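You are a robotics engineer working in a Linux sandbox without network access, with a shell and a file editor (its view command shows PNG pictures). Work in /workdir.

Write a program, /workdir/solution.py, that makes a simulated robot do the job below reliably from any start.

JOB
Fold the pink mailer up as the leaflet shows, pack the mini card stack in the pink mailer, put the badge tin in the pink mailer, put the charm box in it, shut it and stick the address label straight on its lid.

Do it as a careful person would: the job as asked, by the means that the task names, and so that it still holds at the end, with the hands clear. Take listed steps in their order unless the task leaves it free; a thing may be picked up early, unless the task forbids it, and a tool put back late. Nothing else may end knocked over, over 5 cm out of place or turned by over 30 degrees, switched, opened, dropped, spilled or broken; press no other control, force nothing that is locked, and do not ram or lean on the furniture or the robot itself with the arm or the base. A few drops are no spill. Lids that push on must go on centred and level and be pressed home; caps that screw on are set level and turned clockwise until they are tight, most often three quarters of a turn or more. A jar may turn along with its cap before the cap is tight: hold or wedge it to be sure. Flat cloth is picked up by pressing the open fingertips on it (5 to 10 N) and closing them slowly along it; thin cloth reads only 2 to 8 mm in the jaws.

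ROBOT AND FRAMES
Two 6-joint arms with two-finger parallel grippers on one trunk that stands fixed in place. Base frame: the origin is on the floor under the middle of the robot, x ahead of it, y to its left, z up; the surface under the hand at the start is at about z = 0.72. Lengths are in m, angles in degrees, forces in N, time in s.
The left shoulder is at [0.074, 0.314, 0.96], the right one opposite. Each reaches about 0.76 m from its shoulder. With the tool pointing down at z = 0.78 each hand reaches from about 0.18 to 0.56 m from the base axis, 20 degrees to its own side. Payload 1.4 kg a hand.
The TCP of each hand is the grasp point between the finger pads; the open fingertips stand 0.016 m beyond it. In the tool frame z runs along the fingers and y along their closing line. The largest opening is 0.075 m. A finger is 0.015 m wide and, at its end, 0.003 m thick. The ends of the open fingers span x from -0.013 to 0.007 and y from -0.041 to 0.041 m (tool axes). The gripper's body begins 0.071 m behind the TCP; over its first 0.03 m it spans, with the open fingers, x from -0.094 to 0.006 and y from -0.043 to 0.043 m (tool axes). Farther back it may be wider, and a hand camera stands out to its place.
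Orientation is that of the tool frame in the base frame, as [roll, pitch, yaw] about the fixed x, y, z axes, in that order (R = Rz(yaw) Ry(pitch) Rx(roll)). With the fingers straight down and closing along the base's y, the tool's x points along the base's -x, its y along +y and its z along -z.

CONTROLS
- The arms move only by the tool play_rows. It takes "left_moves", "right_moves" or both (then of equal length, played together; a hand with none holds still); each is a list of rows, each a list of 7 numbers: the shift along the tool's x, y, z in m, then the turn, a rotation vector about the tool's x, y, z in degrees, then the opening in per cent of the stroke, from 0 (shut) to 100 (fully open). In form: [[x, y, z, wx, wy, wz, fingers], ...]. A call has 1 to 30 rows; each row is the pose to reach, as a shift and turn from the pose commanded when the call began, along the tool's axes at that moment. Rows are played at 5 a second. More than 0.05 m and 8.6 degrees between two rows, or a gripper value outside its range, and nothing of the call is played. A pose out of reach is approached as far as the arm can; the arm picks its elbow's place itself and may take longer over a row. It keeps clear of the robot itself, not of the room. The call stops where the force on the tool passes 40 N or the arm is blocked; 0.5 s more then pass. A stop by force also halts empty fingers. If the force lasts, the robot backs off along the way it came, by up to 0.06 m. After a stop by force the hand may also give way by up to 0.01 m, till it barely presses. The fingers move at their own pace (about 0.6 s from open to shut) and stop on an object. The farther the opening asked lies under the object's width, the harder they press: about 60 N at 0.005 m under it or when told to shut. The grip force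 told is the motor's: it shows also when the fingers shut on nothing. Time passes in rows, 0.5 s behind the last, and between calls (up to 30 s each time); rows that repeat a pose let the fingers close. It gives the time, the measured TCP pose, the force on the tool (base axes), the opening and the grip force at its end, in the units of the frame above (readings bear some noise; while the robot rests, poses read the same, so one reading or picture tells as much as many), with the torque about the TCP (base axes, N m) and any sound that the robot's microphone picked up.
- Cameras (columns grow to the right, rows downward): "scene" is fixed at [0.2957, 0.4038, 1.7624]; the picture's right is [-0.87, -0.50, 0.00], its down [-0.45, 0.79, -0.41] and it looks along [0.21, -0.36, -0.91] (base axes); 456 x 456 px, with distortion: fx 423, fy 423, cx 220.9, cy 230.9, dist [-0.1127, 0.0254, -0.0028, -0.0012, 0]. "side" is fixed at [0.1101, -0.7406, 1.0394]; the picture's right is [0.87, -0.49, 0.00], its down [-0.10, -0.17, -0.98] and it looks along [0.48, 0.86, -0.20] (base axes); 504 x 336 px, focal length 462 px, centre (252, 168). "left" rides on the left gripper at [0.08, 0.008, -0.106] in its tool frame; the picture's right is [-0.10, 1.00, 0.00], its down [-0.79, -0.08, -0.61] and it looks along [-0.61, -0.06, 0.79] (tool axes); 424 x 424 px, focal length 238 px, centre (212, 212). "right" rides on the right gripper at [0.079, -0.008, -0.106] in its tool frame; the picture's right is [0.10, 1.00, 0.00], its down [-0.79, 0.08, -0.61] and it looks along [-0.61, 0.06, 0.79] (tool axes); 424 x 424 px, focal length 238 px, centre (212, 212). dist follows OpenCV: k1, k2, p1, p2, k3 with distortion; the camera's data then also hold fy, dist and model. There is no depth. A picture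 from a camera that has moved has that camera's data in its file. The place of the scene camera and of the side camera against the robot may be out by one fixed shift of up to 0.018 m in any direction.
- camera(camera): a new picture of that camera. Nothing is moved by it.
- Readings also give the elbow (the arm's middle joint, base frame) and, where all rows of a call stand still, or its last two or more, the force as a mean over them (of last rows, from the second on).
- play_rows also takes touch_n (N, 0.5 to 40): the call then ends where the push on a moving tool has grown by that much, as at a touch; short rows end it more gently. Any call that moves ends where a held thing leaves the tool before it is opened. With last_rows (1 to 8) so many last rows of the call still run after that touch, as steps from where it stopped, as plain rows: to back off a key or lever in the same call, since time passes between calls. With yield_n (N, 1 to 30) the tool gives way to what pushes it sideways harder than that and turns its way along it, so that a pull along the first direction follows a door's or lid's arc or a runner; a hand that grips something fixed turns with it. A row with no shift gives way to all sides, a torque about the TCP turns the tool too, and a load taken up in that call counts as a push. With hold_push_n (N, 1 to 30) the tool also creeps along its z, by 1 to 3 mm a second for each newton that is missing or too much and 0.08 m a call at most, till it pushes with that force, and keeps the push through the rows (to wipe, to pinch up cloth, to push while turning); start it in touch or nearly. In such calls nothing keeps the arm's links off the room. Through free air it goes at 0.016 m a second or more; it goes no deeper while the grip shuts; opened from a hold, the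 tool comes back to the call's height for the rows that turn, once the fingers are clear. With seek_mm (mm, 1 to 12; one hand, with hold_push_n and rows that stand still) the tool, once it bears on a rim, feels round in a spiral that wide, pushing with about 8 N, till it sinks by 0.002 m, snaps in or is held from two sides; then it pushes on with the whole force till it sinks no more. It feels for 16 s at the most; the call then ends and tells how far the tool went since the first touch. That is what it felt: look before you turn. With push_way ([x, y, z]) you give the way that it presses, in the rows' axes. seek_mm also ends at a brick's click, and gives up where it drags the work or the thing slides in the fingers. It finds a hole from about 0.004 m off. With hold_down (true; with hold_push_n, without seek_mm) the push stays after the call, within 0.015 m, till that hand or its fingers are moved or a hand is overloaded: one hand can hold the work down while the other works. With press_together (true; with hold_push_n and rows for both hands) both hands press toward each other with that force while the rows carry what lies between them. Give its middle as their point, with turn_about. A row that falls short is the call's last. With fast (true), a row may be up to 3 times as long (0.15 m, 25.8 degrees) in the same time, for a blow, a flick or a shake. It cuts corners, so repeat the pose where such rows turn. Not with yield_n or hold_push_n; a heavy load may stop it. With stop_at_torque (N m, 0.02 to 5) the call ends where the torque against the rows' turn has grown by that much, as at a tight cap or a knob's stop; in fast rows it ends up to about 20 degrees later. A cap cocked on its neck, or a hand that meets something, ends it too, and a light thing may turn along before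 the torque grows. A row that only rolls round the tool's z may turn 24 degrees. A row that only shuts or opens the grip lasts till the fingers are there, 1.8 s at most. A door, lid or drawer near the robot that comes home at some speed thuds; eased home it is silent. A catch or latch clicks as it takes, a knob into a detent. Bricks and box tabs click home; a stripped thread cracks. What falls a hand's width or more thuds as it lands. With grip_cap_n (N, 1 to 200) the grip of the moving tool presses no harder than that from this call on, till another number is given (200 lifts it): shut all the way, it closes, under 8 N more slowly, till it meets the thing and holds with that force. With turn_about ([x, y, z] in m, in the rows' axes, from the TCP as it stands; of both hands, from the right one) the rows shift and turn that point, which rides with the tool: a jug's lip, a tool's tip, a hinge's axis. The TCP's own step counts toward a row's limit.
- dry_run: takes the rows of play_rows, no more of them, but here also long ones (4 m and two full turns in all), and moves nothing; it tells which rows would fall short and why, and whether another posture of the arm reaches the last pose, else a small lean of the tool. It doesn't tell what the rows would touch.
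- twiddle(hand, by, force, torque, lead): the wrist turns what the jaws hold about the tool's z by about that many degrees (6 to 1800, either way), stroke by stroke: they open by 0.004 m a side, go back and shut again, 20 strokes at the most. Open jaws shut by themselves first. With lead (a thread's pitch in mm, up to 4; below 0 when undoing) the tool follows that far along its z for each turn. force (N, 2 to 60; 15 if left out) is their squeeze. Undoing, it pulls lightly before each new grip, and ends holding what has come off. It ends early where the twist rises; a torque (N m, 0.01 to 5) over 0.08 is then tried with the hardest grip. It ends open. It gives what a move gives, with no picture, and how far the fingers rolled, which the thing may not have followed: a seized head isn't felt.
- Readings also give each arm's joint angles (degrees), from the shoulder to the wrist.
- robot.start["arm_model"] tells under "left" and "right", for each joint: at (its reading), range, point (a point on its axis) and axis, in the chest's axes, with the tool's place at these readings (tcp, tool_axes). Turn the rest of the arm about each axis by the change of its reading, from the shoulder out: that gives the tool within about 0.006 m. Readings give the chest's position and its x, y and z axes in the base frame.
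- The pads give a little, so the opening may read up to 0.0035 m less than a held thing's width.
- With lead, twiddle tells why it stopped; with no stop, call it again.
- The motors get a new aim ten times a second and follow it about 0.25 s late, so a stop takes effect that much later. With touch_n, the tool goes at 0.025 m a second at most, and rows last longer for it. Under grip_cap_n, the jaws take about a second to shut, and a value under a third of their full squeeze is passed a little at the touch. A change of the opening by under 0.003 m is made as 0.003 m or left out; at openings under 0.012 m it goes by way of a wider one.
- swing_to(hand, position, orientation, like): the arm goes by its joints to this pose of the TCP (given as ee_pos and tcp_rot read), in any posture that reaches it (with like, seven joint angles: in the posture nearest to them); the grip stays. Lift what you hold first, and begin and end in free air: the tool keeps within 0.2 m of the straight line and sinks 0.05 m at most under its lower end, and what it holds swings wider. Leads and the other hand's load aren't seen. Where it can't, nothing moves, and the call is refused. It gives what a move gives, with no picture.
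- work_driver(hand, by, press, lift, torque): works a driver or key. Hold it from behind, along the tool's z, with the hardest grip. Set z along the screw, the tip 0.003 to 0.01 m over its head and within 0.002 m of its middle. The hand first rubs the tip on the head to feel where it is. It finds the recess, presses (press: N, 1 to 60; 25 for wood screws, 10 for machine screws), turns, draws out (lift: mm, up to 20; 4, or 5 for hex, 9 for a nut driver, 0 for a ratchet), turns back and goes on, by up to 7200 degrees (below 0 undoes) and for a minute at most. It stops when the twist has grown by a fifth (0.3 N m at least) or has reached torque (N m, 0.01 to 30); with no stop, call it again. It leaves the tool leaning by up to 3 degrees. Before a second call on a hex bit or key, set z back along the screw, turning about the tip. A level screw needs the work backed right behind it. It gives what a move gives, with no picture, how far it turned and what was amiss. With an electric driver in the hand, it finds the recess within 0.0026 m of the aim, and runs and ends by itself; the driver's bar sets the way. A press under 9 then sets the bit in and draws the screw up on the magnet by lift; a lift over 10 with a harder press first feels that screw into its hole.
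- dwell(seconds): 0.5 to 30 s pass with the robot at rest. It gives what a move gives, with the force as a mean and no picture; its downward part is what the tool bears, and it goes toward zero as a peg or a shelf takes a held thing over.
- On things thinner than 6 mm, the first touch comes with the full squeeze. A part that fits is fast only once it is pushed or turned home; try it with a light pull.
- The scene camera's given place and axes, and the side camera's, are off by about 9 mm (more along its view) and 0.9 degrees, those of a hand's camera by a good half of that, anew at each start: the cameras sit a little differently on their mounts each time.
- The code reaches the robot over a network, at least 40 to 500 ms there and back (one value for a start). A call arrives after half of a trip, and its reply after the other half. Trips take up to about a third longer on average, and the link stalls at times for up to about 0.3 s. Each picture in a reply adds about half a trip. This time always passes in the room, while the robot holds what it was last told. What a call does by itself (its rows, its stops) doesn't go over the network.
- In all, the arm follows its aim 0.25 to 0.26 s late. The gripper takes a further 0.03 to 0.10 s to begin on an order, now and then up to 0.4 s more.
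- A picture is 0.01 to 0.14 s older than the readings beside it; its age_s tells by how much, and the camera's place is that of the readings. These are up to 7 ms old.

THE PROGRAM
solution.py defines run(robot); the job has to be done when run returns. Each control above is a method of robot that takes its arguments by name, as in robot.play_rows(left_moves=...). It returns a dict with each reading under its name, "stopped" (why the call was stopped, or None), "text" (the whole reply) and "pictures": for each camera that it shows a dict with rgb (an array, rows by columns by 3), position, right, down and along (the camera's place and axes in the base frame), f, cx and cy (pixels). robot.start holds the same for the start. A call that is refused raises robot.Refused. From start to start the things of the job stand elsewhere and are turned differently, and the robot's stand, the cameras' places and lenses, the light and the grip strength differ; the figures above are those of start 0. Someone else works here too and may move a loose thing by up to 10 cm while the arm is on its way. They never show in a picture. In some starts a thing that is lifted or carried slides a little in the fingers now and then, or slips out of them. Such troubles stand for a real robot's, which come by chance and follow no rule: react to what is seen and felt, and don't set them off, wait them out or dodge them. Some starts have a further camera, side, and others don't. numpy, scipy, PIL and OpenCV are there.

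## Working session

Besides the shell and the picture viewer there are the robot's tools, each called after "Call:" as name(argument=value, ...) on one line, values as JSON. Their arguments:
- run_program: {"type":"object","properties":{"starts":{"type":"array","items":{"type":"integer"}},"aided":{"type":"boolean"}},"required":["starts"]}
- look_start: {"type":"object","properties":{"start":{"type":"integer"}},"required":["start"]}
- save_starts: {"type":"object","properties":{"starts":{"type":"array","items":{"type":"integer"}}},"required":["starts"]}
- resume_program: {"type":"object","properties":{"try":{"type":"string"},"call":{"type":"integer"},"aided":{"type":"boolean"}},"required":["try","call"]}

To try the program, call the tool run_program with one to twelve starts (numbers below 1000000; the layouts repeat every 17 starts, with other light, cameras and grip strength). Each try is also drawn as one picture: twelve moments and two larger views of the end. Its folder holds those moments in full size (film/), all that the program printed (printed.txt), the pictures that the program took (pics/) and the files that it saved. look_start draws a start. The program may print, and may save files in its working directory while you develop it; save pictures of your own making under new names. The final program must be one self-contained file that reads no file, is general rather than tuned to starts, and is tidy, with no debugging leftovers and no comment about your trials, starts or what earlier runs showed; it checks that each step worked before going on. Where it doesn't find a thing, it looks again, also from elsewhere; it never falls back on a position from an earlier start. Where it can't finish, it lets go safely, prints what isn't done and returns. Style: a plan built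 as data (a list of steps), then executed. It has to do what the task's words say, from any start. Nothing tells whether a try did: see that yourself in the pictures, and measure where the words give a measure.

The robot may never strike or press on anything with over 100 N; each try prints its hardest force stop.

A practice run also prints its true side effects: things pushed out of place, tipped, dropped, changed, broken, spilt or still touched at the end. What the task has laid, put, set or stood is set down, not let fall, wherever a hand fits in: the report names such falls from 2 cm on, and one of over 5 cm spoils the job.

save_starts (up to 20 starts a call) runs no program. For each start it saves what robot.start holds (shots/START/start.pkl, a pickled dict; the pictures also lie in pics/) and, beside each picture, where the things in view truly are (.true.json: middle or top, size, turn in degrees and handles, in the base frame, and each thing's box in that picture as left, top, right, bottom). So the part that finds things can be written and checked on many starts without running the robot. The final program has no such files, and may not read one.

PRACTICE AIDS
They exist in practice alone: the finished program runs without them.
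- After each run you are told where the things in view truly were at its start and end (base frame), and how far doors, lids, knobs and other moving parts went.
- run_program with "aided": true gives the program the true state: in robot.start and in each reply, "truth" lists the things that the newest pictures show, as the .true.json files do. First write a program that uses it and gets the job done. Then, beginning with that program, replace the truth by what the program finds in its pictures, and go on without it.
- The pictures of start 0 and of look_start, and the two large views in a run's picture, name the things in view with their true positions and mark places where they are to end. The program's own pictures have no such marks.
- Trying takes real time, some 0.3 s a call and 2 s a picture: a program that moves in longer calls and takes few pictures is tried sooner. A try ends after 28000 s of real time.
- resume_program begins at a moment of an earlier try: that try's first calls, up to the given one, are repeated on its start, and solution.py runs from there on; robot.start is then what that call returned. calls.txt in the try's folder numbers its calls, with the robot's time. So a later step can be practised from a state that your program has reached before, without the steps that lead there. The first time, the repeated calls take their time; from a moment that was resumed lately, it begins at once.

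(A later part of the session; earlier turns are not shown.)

Call:
run_program(starts=[6,23,40,57], aided=true)

```text
start 6: the program ran to its end; ended at 81 s after 50 calls; force stops 0; side effects: none; picture: runs/024_start6/film.png
truly, at the start (base frame, m): pink mailer middle [0.379, 0.035, 0.721], turned -98.0 degrees; mini card stack middle [0.535, 0.41, 0.734], turned 20.0 degrees; pink mailer inside top [0.383, 0.034, 0.723], turned -98.0 degrees; badge tin middle [0.579, 0.329, 0.734], turned 6.0 degrees; charm box middle [0.576, 0.234, 0.734], turned 11.0 degrees; address label middle [0.458, -0.385, 0.795], turned -66.0 degrees; pink mailer right front ear middle [0.284, -0.061, 0.721], turned to -0.0 degrees (shut 90.0, open 0.0); pink mailer front wall middle [0.297, 0.046, 0.721], turned to 0.0 degrees (shut 90.0, open 0.0); pink mailer right outer wall middle [0.363, -0.084, 0.721], turned to -0.0 degrees (shut 90.0, open 0.0); pink mailer right wall top middle [0.358, -0.118, 0.721], turned to -0.0 degrees (shut 90.0, open 0.0); pink mailer right inner wall middle [0.354, -0.152, 0.721], turned to -0.0 degrees (shut 90.0, open 0.0); pink mailer right back ear middle [0.445, -0.082, 0.721], turned to 0.0 degrees (shut 90.0, open 0.0); pink mailer back wall middle [0.461, 0.024, 0.721], turned to -0.0 degrees (shut 90.0, open 0.0); pink mailer left front ear middle [0.312, 0.152, 0.721], turned to -0.0 degrees (shut 90.0, open 0.0); pink mailer left outer wall middle [0.395, 0.154, 0.721], turned to -0.0 degrees (shut 90.0, open 0.0); pink mailer right lid wing middle [0.528, -0.086, 0.721], turned to 0.0 degrees (shut 90.0, open 0.0)
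truly, at the end (base frame, m): pink mailer middle [0.379, 0.036, 0.722], turned -98.0 degrees; mini card stack middle [0.535, 0.41, 0.734], turned 20.0 degrees; pink mailer inside top [0.383, 0.036, 0.723], turned -98.0 degrees; badge tin middle [0.579, 0.329, 0.734], turned 6.0 degrees; charm box middle [0.576, 0.234, 0.734], turned 11.0 degrees; address label middle [0.458, -0.385, 0.795], turned -66.0 degrees; pink mailer left inner wall middle [0.405, 0.223, 0.722], turned to 0.4 degrees (shut 90.0, open 0.0); pink mailer left wall top middle [0.401, 0.19, 0.722], turned to 0.0 degrees (shut 90.0, open 0.0); pink mailer left outer wall middle [0.396, 0.155, 0.722], turned to 0.1 degrees (shut 90.0, open 0.0); pink mailer left front ear middle [0.313, 0.154, 0.722], turned to 0.0 degrees (shut 90.0, open 0.0); pink mailer left back ear middle [0.475, 0.132, 0.722], turned to 0.0 degrees (shut 90.0, open 0.0); pink mailer front wall middle [0.298, 0.047, 0.722], turned to 0.2 degrees (shut 90.0, open 0.0); gift project board middle [0.551, 0.32, 0.723], turned 16.0 degrees; pink mailer left lid wing middle [0.556, 0.113, 0.722], turned to 0.0 degrees (shut 90.0, open 0.0); pink mailer back wall middle [0.462, 0.025, 0.721], turned to 0.0 degrees (shut 90.0, open 0.0); label feeder middle [0.498, -0.367, 0.757], turned -66.0 degrees
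truly, parts that move: pink mailer right front ear turns from 90 (shut) to 0 (open) degrees: -0 at the start, -0 to -0 on the way, 0 at the end; pink mailer front wall turns from 90 (shut) to 0 (open) degrees: 0 at the start, 0 to 0.2 on the way, 0.2 at the end; pink mailer right outer wall turns from 90 (shut) to 0 (open) degrees: -0 at the start, -0 to 0.1 on the way, 0.1 at the end; pink mailer right wall top turns from 90 (shut) to 0 (open) degrees: -0 at the start, -0 to -0 on the way, 0 at the end; pink mailer right inner wall turns from 90 (shut) to 0 (open) degrees: -0 at the start, -0 to -0 on the way, -0 at the end; pink mailer right back ear turns from 90 (shut) to 0 (open) degrees: 0 at the start, 0 to 0 on the way, 0 at the end; pink mailer back wall turns from 90 (shut) to 0 (open) degrees: -0 at the start, -0 to -0 on the way, 0 at the end; pink mailer left front ear turns from 90 (shut) to 0 (open) degrees: -0 at the start, -0 to -0 on the way, 0 at the end

start 23: the program ran to its end; ended at 64 s after 45 calls; force stops 0; side effects: none; picture: runs/024_start23/film.png
truly, at the start (base frame, m): pink mailer middle [0.379, 0.035, 0.721], turned -98.0 degrees; mini card stack middle [0.535, 0.41, 0.734], turned 20.0 degrees; pink mailer inside top [0.383, 0.034, 0.723], turned -98.0 degrees; badge tin middle [0.579, 0.329, 0.734], turned 6.0 degrees; charm box middle [0.576, 0.234, 0.734], turned 11.0 degrees; address label middle [0.458, -0.385, 0.795], turned -66.0 degrees; pink mailer right front ear middle [0.284, -0.061, 0.721], turned to -0.0 degrees (shut 90.0, open 0.0); pink mailer front wall middle [0.297, 0.046, 0.721], turned to 0.0 degrees (shut 90.0, open 0.0); pink mailer right outer wall middle [0.363, -0.084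, 0.721], turned to -0.0 degrees (shut 90.0, open 0.0); pink mailer right wall top middle [0.358, -0.118, 0.721], turned to -0.0 degrees (shut 90.0, open 0.0); pink mailer right inner wall middle [0.354, -0.152, 0.721], turned to -0.0 degrees (shut 90.0, open 0.0); pink mailer right back ear middle [0.445, -0.082, 0.721], turned to 0.0 degrees (shut 90.0, open 0.0); pink mailer back wall middle [0.461, 0.024, 0.721], turned to -0.0 degrees (shut 90.0, open 0.0); pink mailer left front ear middle [0.312, 0.152, 0.721], turned to -0.0 degrees (shut 90.0, open 0.0); pink mailer left outer wall middle [0.395, 0.154, 0.721], turned to -0.0 degrees (shut 90.0, open 0.0); pink mailer right lid wing middle [0.528, -0.086, 0.721], turned to 0.0 degrees (shut 90.0, open 0.0)
truly, at the end (base frame, m): pink mailer middle [0.38, 0.037, 0.722], turned -98.0 degrees; mini card stack middle [0.535, 0.41, 0.734], turned 20.0 degrees; pink mailer inside top [0.384, 0.036, 0.723], turned -98.0 degrees; badge tin middle [0.579, 0.329, 0.734], turned 6.0 degrees; charm box middle [0.576, 0.234, 0.734], turned 11.0 degrees; address label middle [0.458, -0.385, 0.795], turned -66.0 degrees; pink mailer left inner wall middle [0.405, 0.224, 0.722], turned to 0.6 degrees (shut 90.0, open 0.0); pink mailer left wall top middle [0.401, 0.19, 0.722], turned to 0.5 degrees (shut 90.0, open 0.0); pink mailer left outer wall middle [0.396, 0.156, 0.722], turned to 0.0 degrees (shut 90.0, open 0.0); pink mailer left front ear middle [0.313, 0.154, 0.722], turned to 0.0 degrees (shut 90.0, open 0.0); pink mailer left back ear middle [0.475, 0.132, 0.722], turned to 0.0 degrees (shut 90.0, open 0.0); pink mailer front wall middle [0.298, 0.048, 0.722], turned to 0.2 degrees (shut 90.0, open 0.0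); gift project board middle [0.551, 0.32, 0.723], turned 16.0 degrees; pink mailer left lid wing middle [0.556, 0.114, 0.722], turned to 0.0 degrees (shut 90.0, open 0.0); pink mailer back wall middle [0.462, 0.025, 0.722], turned to 0.0 degrees (shut 90.0, open 0.0); label feeder middle [0.498, -0.367, 0.757], turned -66.0 degrees
truly, parts that move: pink mailer right front ear turns from 90 (shut) to 0 (open) degrees: -0 at the start, -0 to -0 on the way, 0 at the end; pink mailer front wall turns from 90 (shut) to 0 (open) degrees: 0 at the start, 0 to 0.2 on the way, 0.2 at the end; pink mailer right outer wall turns from 90 (shut) to 0 (open) degrees: -0 at the start, -0 to 0.2 on the way, 0.2 at the end; pink mailer right wall top turns from 90 (shut) to 0 (open) degrees: -0 at the start, -0 to -0 on the way, 0 at the end; pink mailer right inner wall turns from 90 (shut) to 0 (open) degrees: -0 at the start, -0 to -0 on the way, -0 at the end; pink mailer right back ear turns from 90 (shut) to 0 (open) degrees: 0 at the start, 0 to 0 on the way, 0 at the end; pink mailer back wall turns from 90 (shut) to 0 (open) degrees: -0 at the start, -0 to -0 on the way, 0 at the end; pink mailer left front ear turns from 90 (shut) to 0 (open) degrees: -0 at the start, -0 to -0 on the way, 0 at the end

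start 40: the program ran to its end; ended at 68 s after 43 calls; force stops 0; side effects: none; picture: runs/024_start40/film.png
truly, at the start (base frame, m): pink mailer middle [0.379, 0.035, 0.721], turned -98.0 degrees; mini card stack middle [0.535, 0.41, 0.734], turned 20.0 degrees; pink mailer inside top [0.383, 0.035, 0.723], turned -98.0 degrees; badge tin middle [0.579, 0.329, 0.734], turned 6.0 degrees; charm box middle [0.576, 0.234, 0.734], turned 11.0 degrees; address label middle [0.458, -0.384, 0.795], turned -66.0 degrees; pink mailer right front ear middle [0.284, -0.061, 0.721], turned to -0.0 degrees (shut 90.0, open 0.0); pink mailer front wall middle [0.297, 0.046, 0.721], turned to 0.0 degrees (shut 90.0, open 0.0); pink mailer right outer wall middle [0.363, -0.084, 0.721], turned to -0.0 degrees (shut 90.0, open 0.0); pink mailer right wall top middle [0.358, -0.118, 0.721], turned to -0.0 degrees (shut 90.0, open 0.0); pink mailer right inner wall middle [0.354, -0.152, 0.721], turned to -0.0 degrees (shut 90.0, open 0.0); pink mailer right back ear middle [0.445, -0.082, 0.721], turned to 0.0 degrees (shut 90.0, open 0.0); pink mailer back wall middle [0.461, 0.024, 0.721], turned to -0.0 degrees (shut 90.0, open 0.0); pink mailer left front ear middle [0.312, 0.153, 0.721], turned to -0.0 degrees (shut 90.0, open 0.0); pink mailer left outer wall middle [0.395, 0.154, 0.721], turned to -0.0 degrees (shut 90.0, open 0.0); pink mailer right lid wing middle [0.528, -0.086, 0.721], turned to 0.0 degrees (shut 90.0, open 0.0)
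truly, at the end (base frame, m): pink mailer middle [0.38, 0.038, 0.722], turned -98.0 degrees; mini card stack middle [0.535, 0.41, 0.734], turned 20.0 degrees; pink mailer inside top [0.384, 0.037, 0.723], turned -98.0 degrees; badge tin middle [0.579, 0.329, 0.734], turned 6.0 degrees; charm box middle [0.576, 0.234, 0.734], turned 11.0 degrees; address label middle [0.458, -0.384, 0.795], turned -66.0 degrees; pink mailer left inner wall middle [0.405, 0.225, 0.722], turned to 0.1 degrees (shut 90.0, open 0.0); pink mailer left wall top middle [0.401, 0.191, 0.722], turned to -0.0 degrees (shut 90.0, open 0.0); pink mailer left outer wall middle [0.396, 0.157, 0.722], turned to 0.0 degrees (shut 90.0, open 0.0); pink mailer left front ear middle [0.313, 0.155, 0.722], turned to 0.0 degrees (shut 90.0, open 0.0); pink mailer left back ear middle [0.475, 0.134, 0.722], turned to 0.0 degrees (shut 90.0, open 0.0); pink mailer front wall middle [0.298, 0.049, 0.722], turned to 0.0 degrees (shut 90.0, open 0.0); gift project board middle [0.55, 0.321, 0.723], turned 16.0 degrees; pink mailer left lid wing middle [0.556, 0.115, 0.722], turned to 0.0 degrees (shut 90.0, open 0.0); pink mailer back wall middle [0.462, 0.027, 0.722], turned to 0.0 degrees (shut 90.0, open 0.0); label feeder middle [0.498, -0.367, 0.757], turned -66.0 degrees
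truly, parts that move: pink mailer right front ear turns from 90 (shut) to 0 (open) degrees: -0 at the start, -0 to -0 on the way, 0 at the end; pink mailer front wall turns from 90 (shut) to 0 (open) degrees: 0 at the start, 0 to 0 on the way, 0 at the end; pink mailer right outer wall turns from 90 (shut) to 0 (open) degrees: -0 at the start, -0 to -0 on the way, 0 at the end; pink mailer right wall top turns from 90 (shut) to 0 (open) degrees: -0 at the start, -0 to -0 on the way, -0 at the end; pink mailer right inner wall turns from 90 (shut) to 0 (open) degrees: -0 at the start, -0 to -0 on the way, -0 at the end; pink mailer right back ear turns from 90 (shut) to 0 (open) degrees: 0 at the start, 0 to 0 on the way, 0 at the end; pink mailer back wall turns from 90 (shut) to 0 (open) degrees: -0 at the start, -0 to -0 on the way, 0 at the end; pink mailer left front ear turns from 90 (shut) to 0 (open) degrees: -0 at the start, -0 to -0 on the way, 0 at the end

start 57: the program ran to its end; ended at 66 s after 42 calls; force stops 0; side effects: none; picture: runs/024_start57/film.png
truly, at the start (base frame, m): pink mailer middle [0.379, 0.035, 0.721], turned -98.0 degrees; mini card stack middle [0.535, 0.41, 0.734], turned 20.0 degrees; pink mailer inside top [0.383, 0.035, 0.723], turned -98.0 degrees; badge tin middle [0.579, 0.329, 0.734], turned 6.0 degrees; charm box middle [0.576, 0.234, 0.734], turned 11.0 degrees; address label middle [0.458, -0.384, 0.795], turned -66.0 degrees; pink mailer right front ear middle [0.284, -0.061, 0.721], turned to -0.0 degrees (shut 90.0, open 0.0); pink mailer right outer wall middle [0.363, -0.084, 0.721], turned to -0.0 degrees (shut 90.0, open 0.0); pink mailer front wall middle [0.297, 0.046,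 0.721], turned to 0.0 degrees (shut 90.0, open 0.0); pink mailer right wall top middle [0.358, -0.118, 0.721], turned to -0.0 degrees (shut 90.0, open 0.0); pink mailer right inner wall middle [0.354, -0.152, 0.721], turned to -0.0 degrees (shut 90.0, open 0.0); pink mailer right back ear middle [0.445, -0.082, 0.721], turned to 0.0 degrees (shut 90.0, open 0.0); pink mailer back wall middle [0.461, 0.024, 0.721], turned to -0.0 degrees (shut 90.0, open 0.0); pink mailer left front ear middle [0.312, 0.153, 0.721], turned to -0.0 degrees (shut 90.0, open 0.0); pink mailer left outer wall middle [0.395, 0.154, 0.721], turned to -0.0 degrees (shut 90.0, open 0.0); pink mailer right lid wing middle [0.528, -0.086, 0.721], turned to 0.0 degrees (shut 90.0, open 0.0)
truly, at the end (base frame, m): pink mailer middle [0.368, 0.021, 0.733], turned -90.0 degrees; mini card stack middle [0.535, 0.41, 0.734], turned 20.0 degrees; pink mailer inside top [0.373, 0.021, 0.734], turned -90.0 degrees; badge tin middle [0.579, 0.329, 0.734], turned 6.0 degrees; charm box middle [0.576, 0.234, 0.734], turned 11.0 degrees; address label middle [0.458, -0.384, 0.795], turned -66.0 degrees; pink mailer left inner wall middle [0.374, 0.202, 0.756], turned to 29.2 degrees (shut 90.0, open 0.0); pink mailer left wall top middle [0.369, 0.176, 0.735], turned to 12.0 degrees (shut 90.0, open 0.0); pink mailer left outer wall middle [0.369, 0.141, 0.734], turned to 1.2 degrees (shut 90.0, open 0.0); pink mailer left front ear middle [0.289, 0.129, 0.752], turned to 0.6 degrees (shut 90.0, open 0.0); pink mailer left back ear middle [0.449, 0.129, 0.722], turned to 0.4 degrees (shut 90.0, open 0.0); pink mailer left lid wing middle [0.532, 0.121, 0.722], turned to 0.3 degrees (shut 90.0, open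 0.0); gift project board middle [0.55, 0.321, 0.723], turned 16.0 degrees; pink mailer front wall middle [0.288, 0.022, 0.752], turned to 0.9 degrees (shut 90.0, open 0.0); pink mailer back wall middle [0.45, 0.021, 0.722], turned to 12.7 degrees (shut 90.0, open 0.0); pink mailer lid middle [0.531, 0.021, 0.722], turned to 0.1 degrees (shut 90.0, open 0.0)
truly, parts that move: pink mailer right front ear turns from 90 (shut) to 0 (open) degrees: -0 at the start, -0 to -0 on the way, 0 at the end; pink mailer right outer wall turns from 90 (shut) to 0 (open) degrees: -0 at the start, -0 to -0 on the way, 0 at the end; pink mailer front wall turns from 90 (shut) to 0 (open) degrees: 0 at the start, 0 to 9.3 on the way, 0.9 at the end; pink mailer right wall top turns from 90 (shut) to 0 (open) degrees: -0 at the start, -0 to -0 on the way, -0 at the end; pink mailer right inner wall turns from 90 (shut) to 0 (open) degrees: -0 at the start, -0 to -0 on the way, -0 at the end; pink mailer right back ear turns from 90 (shut) to 0 (open) degrees: 0 at the start, 0 to 0 on the way, 0 at the end; pink mailer back wall turns from 90 (shut) to 0 (open) degrees: -0 at the start, -0.4 to 34 on the way, 12.7 at the end; pink mailer left front ear turns from 90 (shut) to 0 (open) degrees: -0 at the start, -0 to 0.6 on the way, 0.6 at the end
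```

```bash
cd /workdir; for s in 6 23 40 57; do cut -c1-210 runs/024_start$s/out.txt | sed 's/| \[[^]]*\]/|/' | head -$([ $s = 57 ] && echo 30 || echo 11); done
```

```text
A
   chose right: fin -60 toward 100 lean 30 room 17 {}
#4 t8 hold tip[ -0.1 -22.3   2.7] err[-0.1 -2.3 -0.3] F[ 0.1 -4.6 16.8] w0.0 | -8.0 0 
#7 t14 down tip[-28.  232.7  -0.2] err[-4.   0.1 -0.2] F[0.5 1.5 3.3] w0.0 | -8.0 0 
#8 t16 in tip[-27.3 217.3   0.4] err[-3.3 -1.3  0.4] F[0.4 2.2 3.4] w0.0 | -8.0 0 
#10 t18 flick tip[-22.8 233.2   6.6] err[ 1.2  2.6 -0.4] F[-2.8 -0.4  0.3] w0.0 | -8.0 0 low=0.8
#11 t20 in2 tip[-23.8 217.6   0.8] err[0.2 2.  0.8] F[1.2 4.2 2.4] w0.0 | -8.0 0 low=0.7
#13 t22 up tip[-26.1 213.4  23. ] err[-2.1  2.8 -3. ] F[-2.2 -0.5  1.3] w0.0 | -8.0 0 low=8.7 liw=5.2 lwt=5.7
#15 t24 off tip[-23.5 239.9  47.2] err[ 0.5  1.3 -2.8] F[ 0.6  0.4 -1.4] w0.0 | -8.0 0 liw=0.5
#19 t32 down2 tip[-24.6 231.3  -2.7] err[-0.6 -0.3 -2.7] F[-1.4 -0.3  0.3] w40.0 | -8.0 0 liw=0.5
#21 t33 in2 tip[-23.1 219.9  -3.5] err[ 0.9  7.3 -3.5] F[1.  6.3 0. ] w40.0 | -8.0 0 
B
   chose right: fin -60 toward 100 lean 30 room 17 {}
#4 t8 hold tip[ -0.3 -21.9   2.7] err[-0.3 -1.9 -0.3] F[ 0.5 -5.9 18.7] w0.0 | -8.0 0 
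#7 t12 down tip[-27.3 232.6  -0.3] err[-3.3 -0.  -0.3] F[-0.6  0.4  4.4] w0.0 | -8.0 0 
#8 t14 in tip[-26.9 227.4   0.4] err[-2.9  8.8  0.4] F[-1.5  6.4  6.6] w0.0 | -8.0 0 
#10 t16 flick tip[-27.  233.5   4.6] err[-3.   2.9 -2.4] F[-1.3 -0.9  1.5] w0.0 | -8.0 0 low=0.8
#14 t22 down2 tip[-23.7 232.6  -3.2] err[ 0.3  1.  -3.2] F[-3.7 -2.4  2.8] w39.9 | -8.0 0 low=0.8
#16 t24 in2 tip[-22.6 221.4  -5. ] err[ 1.4  8.8 -5. ] F[ 1.5  6.4 -0.3] w40.2 | -8.0 0 
#18 t26 deep tip[ -9.6 188.2  13.7] err[ 0.4 -1.5 -0.3] F[-0.9  0.1  1.6] w19.8 | -8.0 0 liw=0.6 lwt=0.5
#21 t30 turn tip[ -0.9 165.1  32.5] err[ 0.1  0.5 -2.2] F[ 4.8  1.1 -1.3] w10.8 | -8.0 0 liw=0.6 lwt=0.5
#25 t37 grip tip[ -1.3 164.9  32.8] err[-0.3  0.3 -1.9] F[ 1.4 -0.2 -1.2] w0.0 | -8.0 0 liw=0.6 lwt=0.5
C
   chose right: fin -60 toward 100 lean 30 room 17 {}
#4 t8 hold tip[ -0.2 -21.9   3. ] err[-0.2 -1.9 -0. ] F[ 1.2 -4.6 16.8] w0.0 | -8.0 0 
#7 t13 down tip[-26.9 235.1  -1.5] err[-2.9 -0.5 -1.5] F[-1.3  1.6  2.9] w74.9 | -8.0 0 
#8 t14 in tip[-26.9 219.9  -1.5] err[-2.9 -1.7 -1.5] F[-1.1  1.3  2.1] w74.9 | -8.0 0 
#10 t16 flick tip[-26.9 233.8   5.3] err[-2.9  0.2 -1.7] F[-1.1  0.   0. ] w74.9 | -8.0 0 low=0.6 liw=0.5 lwt=0.7
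#12 t20 down2 tip[-23.2 233.1  -1.9] err[ 0.8  1.5 -1.9] F[-1.2 -0.8  2.1] w40.0 | -8.0 0 low=0.5 liw=0.5 lwt=0.7
#14 t22 in2 tip[-22.6 221.3  -4.7] err[ 1.4  8.7 -4.7] F[ 1.8  6.3 -1.2] w40.3 | -8.0 0 liw=0.5 lwt=0.5
#16 t24 deep tip[-11.2 189.5  14.2] err[-1.2 -0.2  0.1] F[-1.7 -1.8  1.3] w20.3 | -8.0 0 
#19 t29 turn tip[ -3.3 164.8  31.5] err[-2.3  0.3 -3.2] F[ 0.4 -0.5 -0.1] w10.4 | -8.0 0 
#23 t38 grip tip[ -1.7 164.1  32.6] err[-0.7 -0.4 -2.1] F[ 3.   0.9 -0.8] w0.0 | -8.0 0 
D
   chose right: fin -60 toward 100 lean 30 room 17 {}
#4 t8 hold tip[  0.1 -21.9   2.8] err[ 0.1 -1.9 -0.2] F[ 0.3 -3.3 16.4] w0.0 | -8.0 0 
#7 t12 down tip[-27.8 234.7  -1.7] err[-3.8 -0.9 -1.7] F[-1.5 -0.   4.1] w75.0 | -8.0 0 
#8 t13 in tip[-28.2 217.7  -1.4] err[-4.2 -3.9 -1.4] F[0.1 1.6 3.3] w75.0 | -8.0 0 
#10 t15 flick tip[-26.8 232.    6. ] err[-2.8 -1.6 -1. ] F[ 0.5 -1.   0.1] w75.0 | -8.0 0 low=0.6 liw=0.7 lwt=0.9
#11 t17 in2 tip[-24.9 217.4  -1. ] err[-0.9 -1.2 -1. ] F[1.1 2.9 0. ] w75.0 | -8.0 0 low=0.6 liw=0.7 lwt=0.9
#13 t19 up tip[-27.7 214.3   4. ] err[-3.7  9.7 -4. ] F[-3.2  1.2  0.2] w75.0 | -8.0 0 low=4.6 liw=2.7 lwt=3.1
#15 t22 deep tip[-10.9 192.1  13.4] err[-0.9  2.4 -0.7] F[-2.4 -1.7  1.9] w20.0 | -8.0 0 low=6.7 liw=4.3 lwt=4.6
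#18 t26 turn tip[  2.2 168.6  33.9] err[ 3.2  4.  -0.8] F[1.1 2.2 0.2] w10.1 | -8.0 0 low=7.4 liw=33 lwt=22
#22 t38 grip tip[ -0.4 164.5  34.7] err[ 0.6 -0.1 -0. ] F[0.5 0.5 0. ] w2.5 | -5.0 0 low=5.5 liw=43 lwt=26 lbe=0.5
#25 t44 rock tip[-22.7 162.2  58.9] err[ 5.4 -2.3  5.6] F[2.5 0.6 0.1] w2.8 | -7.0 20 fw=8.9 lfe=0.6 low=-4.8 liw=55 lwt=24 lbe=0.5
#26 t44  | -7.0 20 fw=8.9 lfe=0.6 low=-4.8 liw=55 lwt=24 lbe=0.5
#28 t46 back tip[ -0.9 164.5  37.4] err[ 0.1 -0.1  2.6] F[-3.5 -0.4  1.2] w2.8 | -9.0 12 fw=1.3 bw=8.9 lfe=0.6 liw=52 lwt=22 l=3.1
#31 t51 grip tip[  9.5 161.8  40.7] err[ 0.  -3.6  2.9] F[1.1 0.7 0.2] w2.1 | -6.0 0 fw=1.0 lfe=0.6 low=1.2 liw=52 lwt=21
#34 t57 rock tip[ 49.8 163.9  56.5] err[ 1.3 -1.5  4.6] F[-4.2  0.5  2.7] w2.1 | -7.0 44 fw=1.0 bw=34 lfe=0.6 low=0.7 liw=52 lwt=22 l=10
#35 t57  | -7.0 44 fw=1.0 bw=34 lfe=0.6 low=0.7 liw=52 lwt=22 l=10
#37 t60 back tip[ 11.3 163.4  39.4] err[ 1.8 -1.9  1.7] F[-0.1  0.6  6.4] w2.1 | -6.0 1 fw=1.0 bw=14 lfe=0.6 liw=56 lwt=17 l=0.6
#41 t66 free tip[-21.5 176.5  75. ] err[1.1 1.2 0.3] F[ 2.4  0.2 -0.6] w29.7 | 0.0 13 fw=0.9 bw=13 lfe=0.6 low=1.2 liw=29 lwt=12
#42 t66  | 0.0 13 fw=0.9 bw=13 lfe=0.6 low=1.2 liw=29 lwt=12
```

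```bash
cd /workdir && ls runs/024_start57/pics runs/024_start57/film | head -60; sed -n 20,40p runs/024_start57/calls.txt | cut -c1-160
```

```text
runs/024_start57/film:
00_0s.png
01_6s.png
02_17s.png
03_24s.png
04_31s.png
05_44s.png
06_44s.png
07_54s.png
08_57s.png
09_61s.png
10_66s.png
11_66s.png

runs/024_start57/pics:
000_left.json
000_left.png
000_right.json
000_right.png
000_scene.json
000_scene.png
000_side.json
000_side.png
012_left.json
012_left.png
016_left.json
016_left.png
018_left.json
018_left.png
022_left.json
022_left.png
032_scene.json
032_scene.png
033_side.json
033_side.png
035_scene.json
035_scene.png
042_scene.json
042_scene.png
043_side.json
043_side.png
045_scene.json
045_scene.png
050_left.json
050_left.png
051_scene.json
051_scene.png
20 31.4 s play_rows
21 32.2 s play_rows
22 38.3 s play_rows
23 40.1 s play_rows
24 43.8 s dwell
25 43.9 s camera
26 44.1 s camera
27 46.0 s play_rows
28 46.1 s camera
29 47.4 s play_rows
30 49.3 s play_rows
31 50.7 s play_rows
32 53.7 s play_rows
33 57.3 s dwell
34 57.4 s camera
35 57.6 s camera
36 60.5 s play_rows
37 60.6 s camera
38 62.9 s play_rows
39 64.3 s play_rows
40 66.0 s play_rows
```

View /workdir/runs/024_start57/film.png

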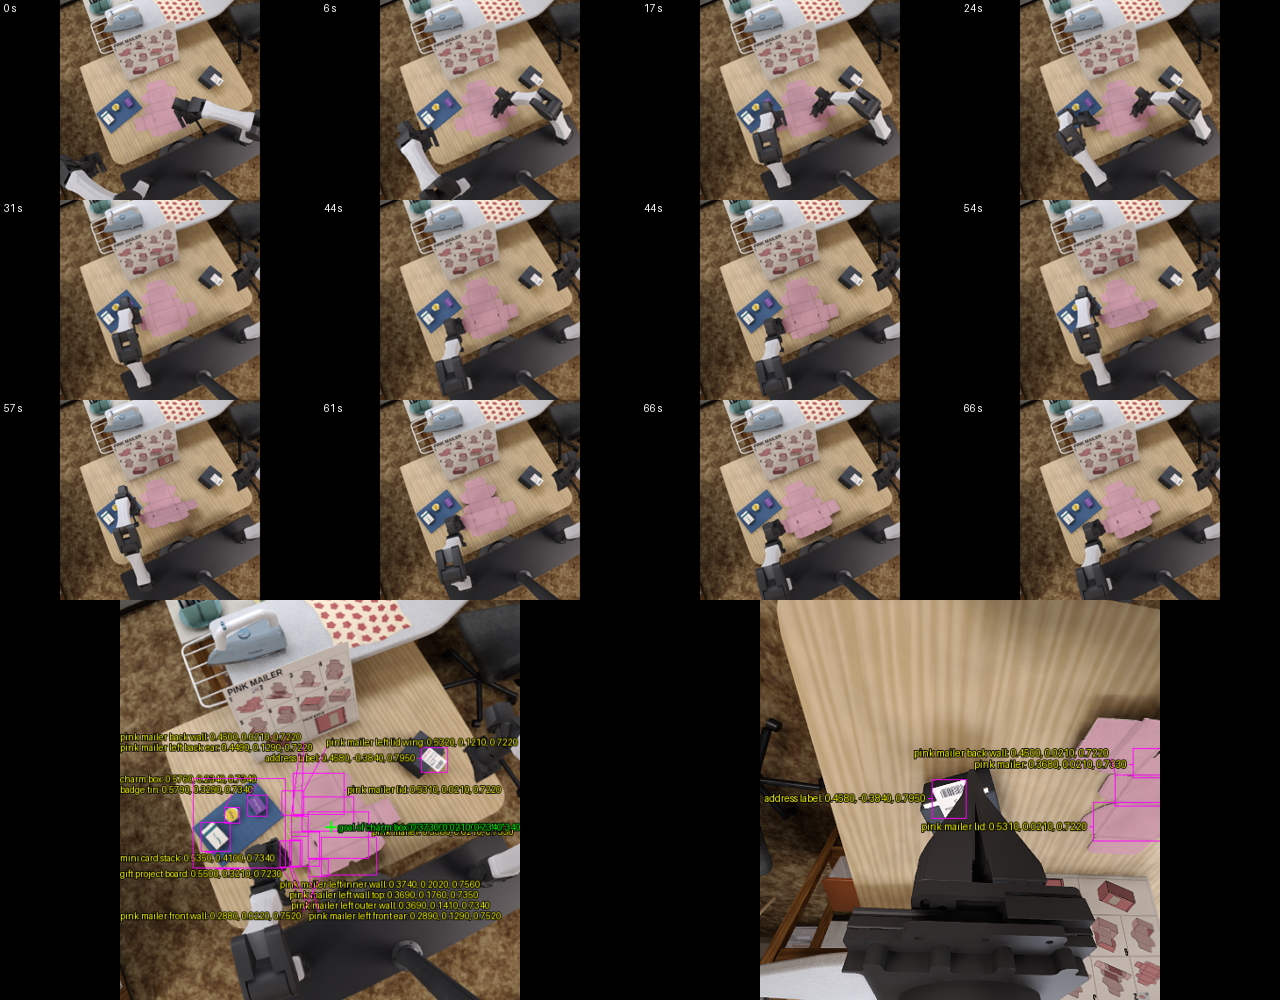

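```bash
cd /workdir
wc -l dev/t*.py; for f in 6 7 8 9; do echo "--- t$f"; cut -c1-220 dev/t$f.py | head -24; done
```

```text
    7 dev/t1.py
   19 dev/t2.py
   24 dev/t3.py
   18 dev/t4.py
   26 dev/t5.py
   16 dev/t6.py
   31 dev/t7.py
    9 dev/t8.py
   12 dev/t9.py
   20 dev/top.py
  182 total
--- t6
import sys; sys.path.insert(0,'dev')
from sim import *
s=Sim(6)
def put(h,p,R):
    q,e=s.ch[h].ik(p,R); s.d.qpos[s.qa[h]]=np.radians(q-s.ch[h].at); mj.mj_forward(s.m,s.d); return q
def op(h,g):
    for sg in(1,-1): s.d.joint(f'{h}_f{sg}').qpos=g
def dists():
    M=s.m; G={h:[i for i in range(M.ngeom) if M.geom(i).name.startswith(h) and M.geom_contype[i]==4] for h in H}
    pairs=[(a,b) for a in G['left'] for b in G['right']]+[(a,M.geom('beam').id) for h in H for a in G[h] if 'cap0' not in M.geom(a).name]
    L=sorted((round(1000*mj.mj_geomDistance(M,s.d,a,b,.2,None)),M.geom(a).name,M.geom(b).name) for a,b in pairs)
    return ' '.join('%d:%s/%s'%(d,a.replace('left_','L').replace('right_','R'),b.replace('right_','R')) for d,a,b in L[:4])
for fin,x in((90,.237),(120,.267),(150,.28),(170,.285)):
    put('right',A(x,0,.745),toolR(fin,9)); print(fin,dists())
for fl,fr,row,sh in((0,0,12,.01),(0,-60,16,.005),(0,90,10,.01),(0,150,14,.005),(-90,0,11,.012),(-90,-60,13,.01),(-90,90,3,.005),(-90,150,6,.005),(60,0,16,.005),(60,-60,19,.009),(60,90,12,.006),(60,150,14,.005),(-150,0,14
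    put('left',A(.35,.05,.76),toolR(fl)); put('right',A(.35,-.2+.01*(row-1)-sh,.76),toolR(fr)); print(fl,fr,dists())
--- t7
import sys,os; sys.path.insert(0,'dev')
from loc import *
os.chdir('/tmp'); G=program('lib0.py','kin.py','lib1.py','lib2.py','lib3.py'); aimR=G['aimR']
s=Sim(6); rng=np.random.default_rng(1); C=A(.40,.035,.72)
for h in H: s.swing_to(h,G['PARK'][h][0],rpy_of(G['PARK'][h][1]))
out={}
for h in H:
    sg=1 if h=='left' else -1; L=[]; ch=s.ch[h]; keep=s.d.qpos.copy()
    while len(L)<16:
        p=C+A(rng.uniform(-.12,.15),sg*rng.uniform(-.08,.2),rng.uniform(.07,.16)); fin,tw,ln=rng.uniform(-170,100)*sg,rng.uniform(-130,40)*sg,rng.choice([0,15,30,45])
        R=aimR(fin,tw,ln); q,e=ch.ik(p,R,margin=4)
        if e>1e-3: continue
        cam=p+R@A(.08,0,-.106); d=R.T@(C-cam); d/=np.linalg.norm(d)
        if d@A(-.35,0,.94)<np.cos(np.radians(28)): continue
        s.d.qpos[s.qa[h]]=np.radians(q-ch.at); mj.mj_forward(s.m,s.d)
        if s.clearance()[0]<.05: continue
        L.append((q,np.r_[p,fin,tw,ln].round(3).tolist()))
    s.d.qpos[:]=keep; L.sort(key=lambda t:t[0][5]); out[h]=[x[1] for x in L]; print(h); print(np.array([x[0] for x in L]).round(0))
open('/workdir/dev/e14.py','w').write('POSES=%r\n'%out+'''
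def run(robot):
    b=Bot2(robot)
    for h in('left','right'): b.swing(h,*PARK[h])
    b.pic('scene')
    for h in('left','right'):
--- t8
import sys; sys.path.insert(0,'dev')
from top import *
ims=[]; res=.0026
for s in (2,3,7,9,12,16,13,8,5,10,11,14):
    S=pickle.load(open(f'shots/{s}/start.pkl','rb')); im=top(S['pictures']['scene'],res=res,X=(0.0,0.9),Y=(-0.65,0.5))[...,::-1].copy()
    for x in np.arange(.1,.9,.1):
        for y in np.arange(-.6,.5,.1): cv2.drawMarker(im,(int((0.5-y)/res),int((0.9-x)/res)),(0,0,255) if abs(x-.4)+abs(y)<.01 else (0,255,0),0,9 if abs(x-.4)+abs(y)<.01 else 3)
    cv2.putText(im,str(s)+' cam '+str(np.round(S['pictures']['scene']['position'],2)),(5,20),0,0.5,(0,255,255),1); ims.append(im)
cv2.imwrite('v/a.png',np.vstack([np.hstack(ims[i:i+4]) for i in range(0,12,4)]))
--- t9
import pickle,time
exec(open('src/a_geom.py').read()); exec(open('src/b_arm.py').read())
np.set_printoptions(precision=2,suppress=True,linewidth=200)
S=pickle.load(open('shots/6/start.pkl','rb')); data=pickle.load(open('dev/cal2.pkl','rb'))
for s in SIDE:
    a=Arm(s,S); print(a.foot[:3,3]); E=[]
    for d in data[:36]:
        a.read(d['r']); E.append(a.joints-np.array(d['r'][a.name+'_joint angles'])[JOINTS]); assert np.abs(a.links(a.joints)[-1]-a.reading).max()<1e-6
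    print(np.mean(E,0),np.std(E,0))
    print(a.sag(vec(34,38,96,46,90,34)))
    t=time.time(); P=shift(400,0,760)@attitude(*grid(range(-180,180,15),range(-180,180,20),range(0,70,10))); q,room=a.solve(P); print(time.time()-t,len(q),(room>3).sum()); k=room>3
    print(np.abs(a.true_links(q[k])[-1]-P[k])[:,:3,3].max()); t=time.time(); c,r=a.balls(q[k],0); d=Mailer(flat_pose(400,0,0)).distance(c); print(time.time()-t,c.shape)
```

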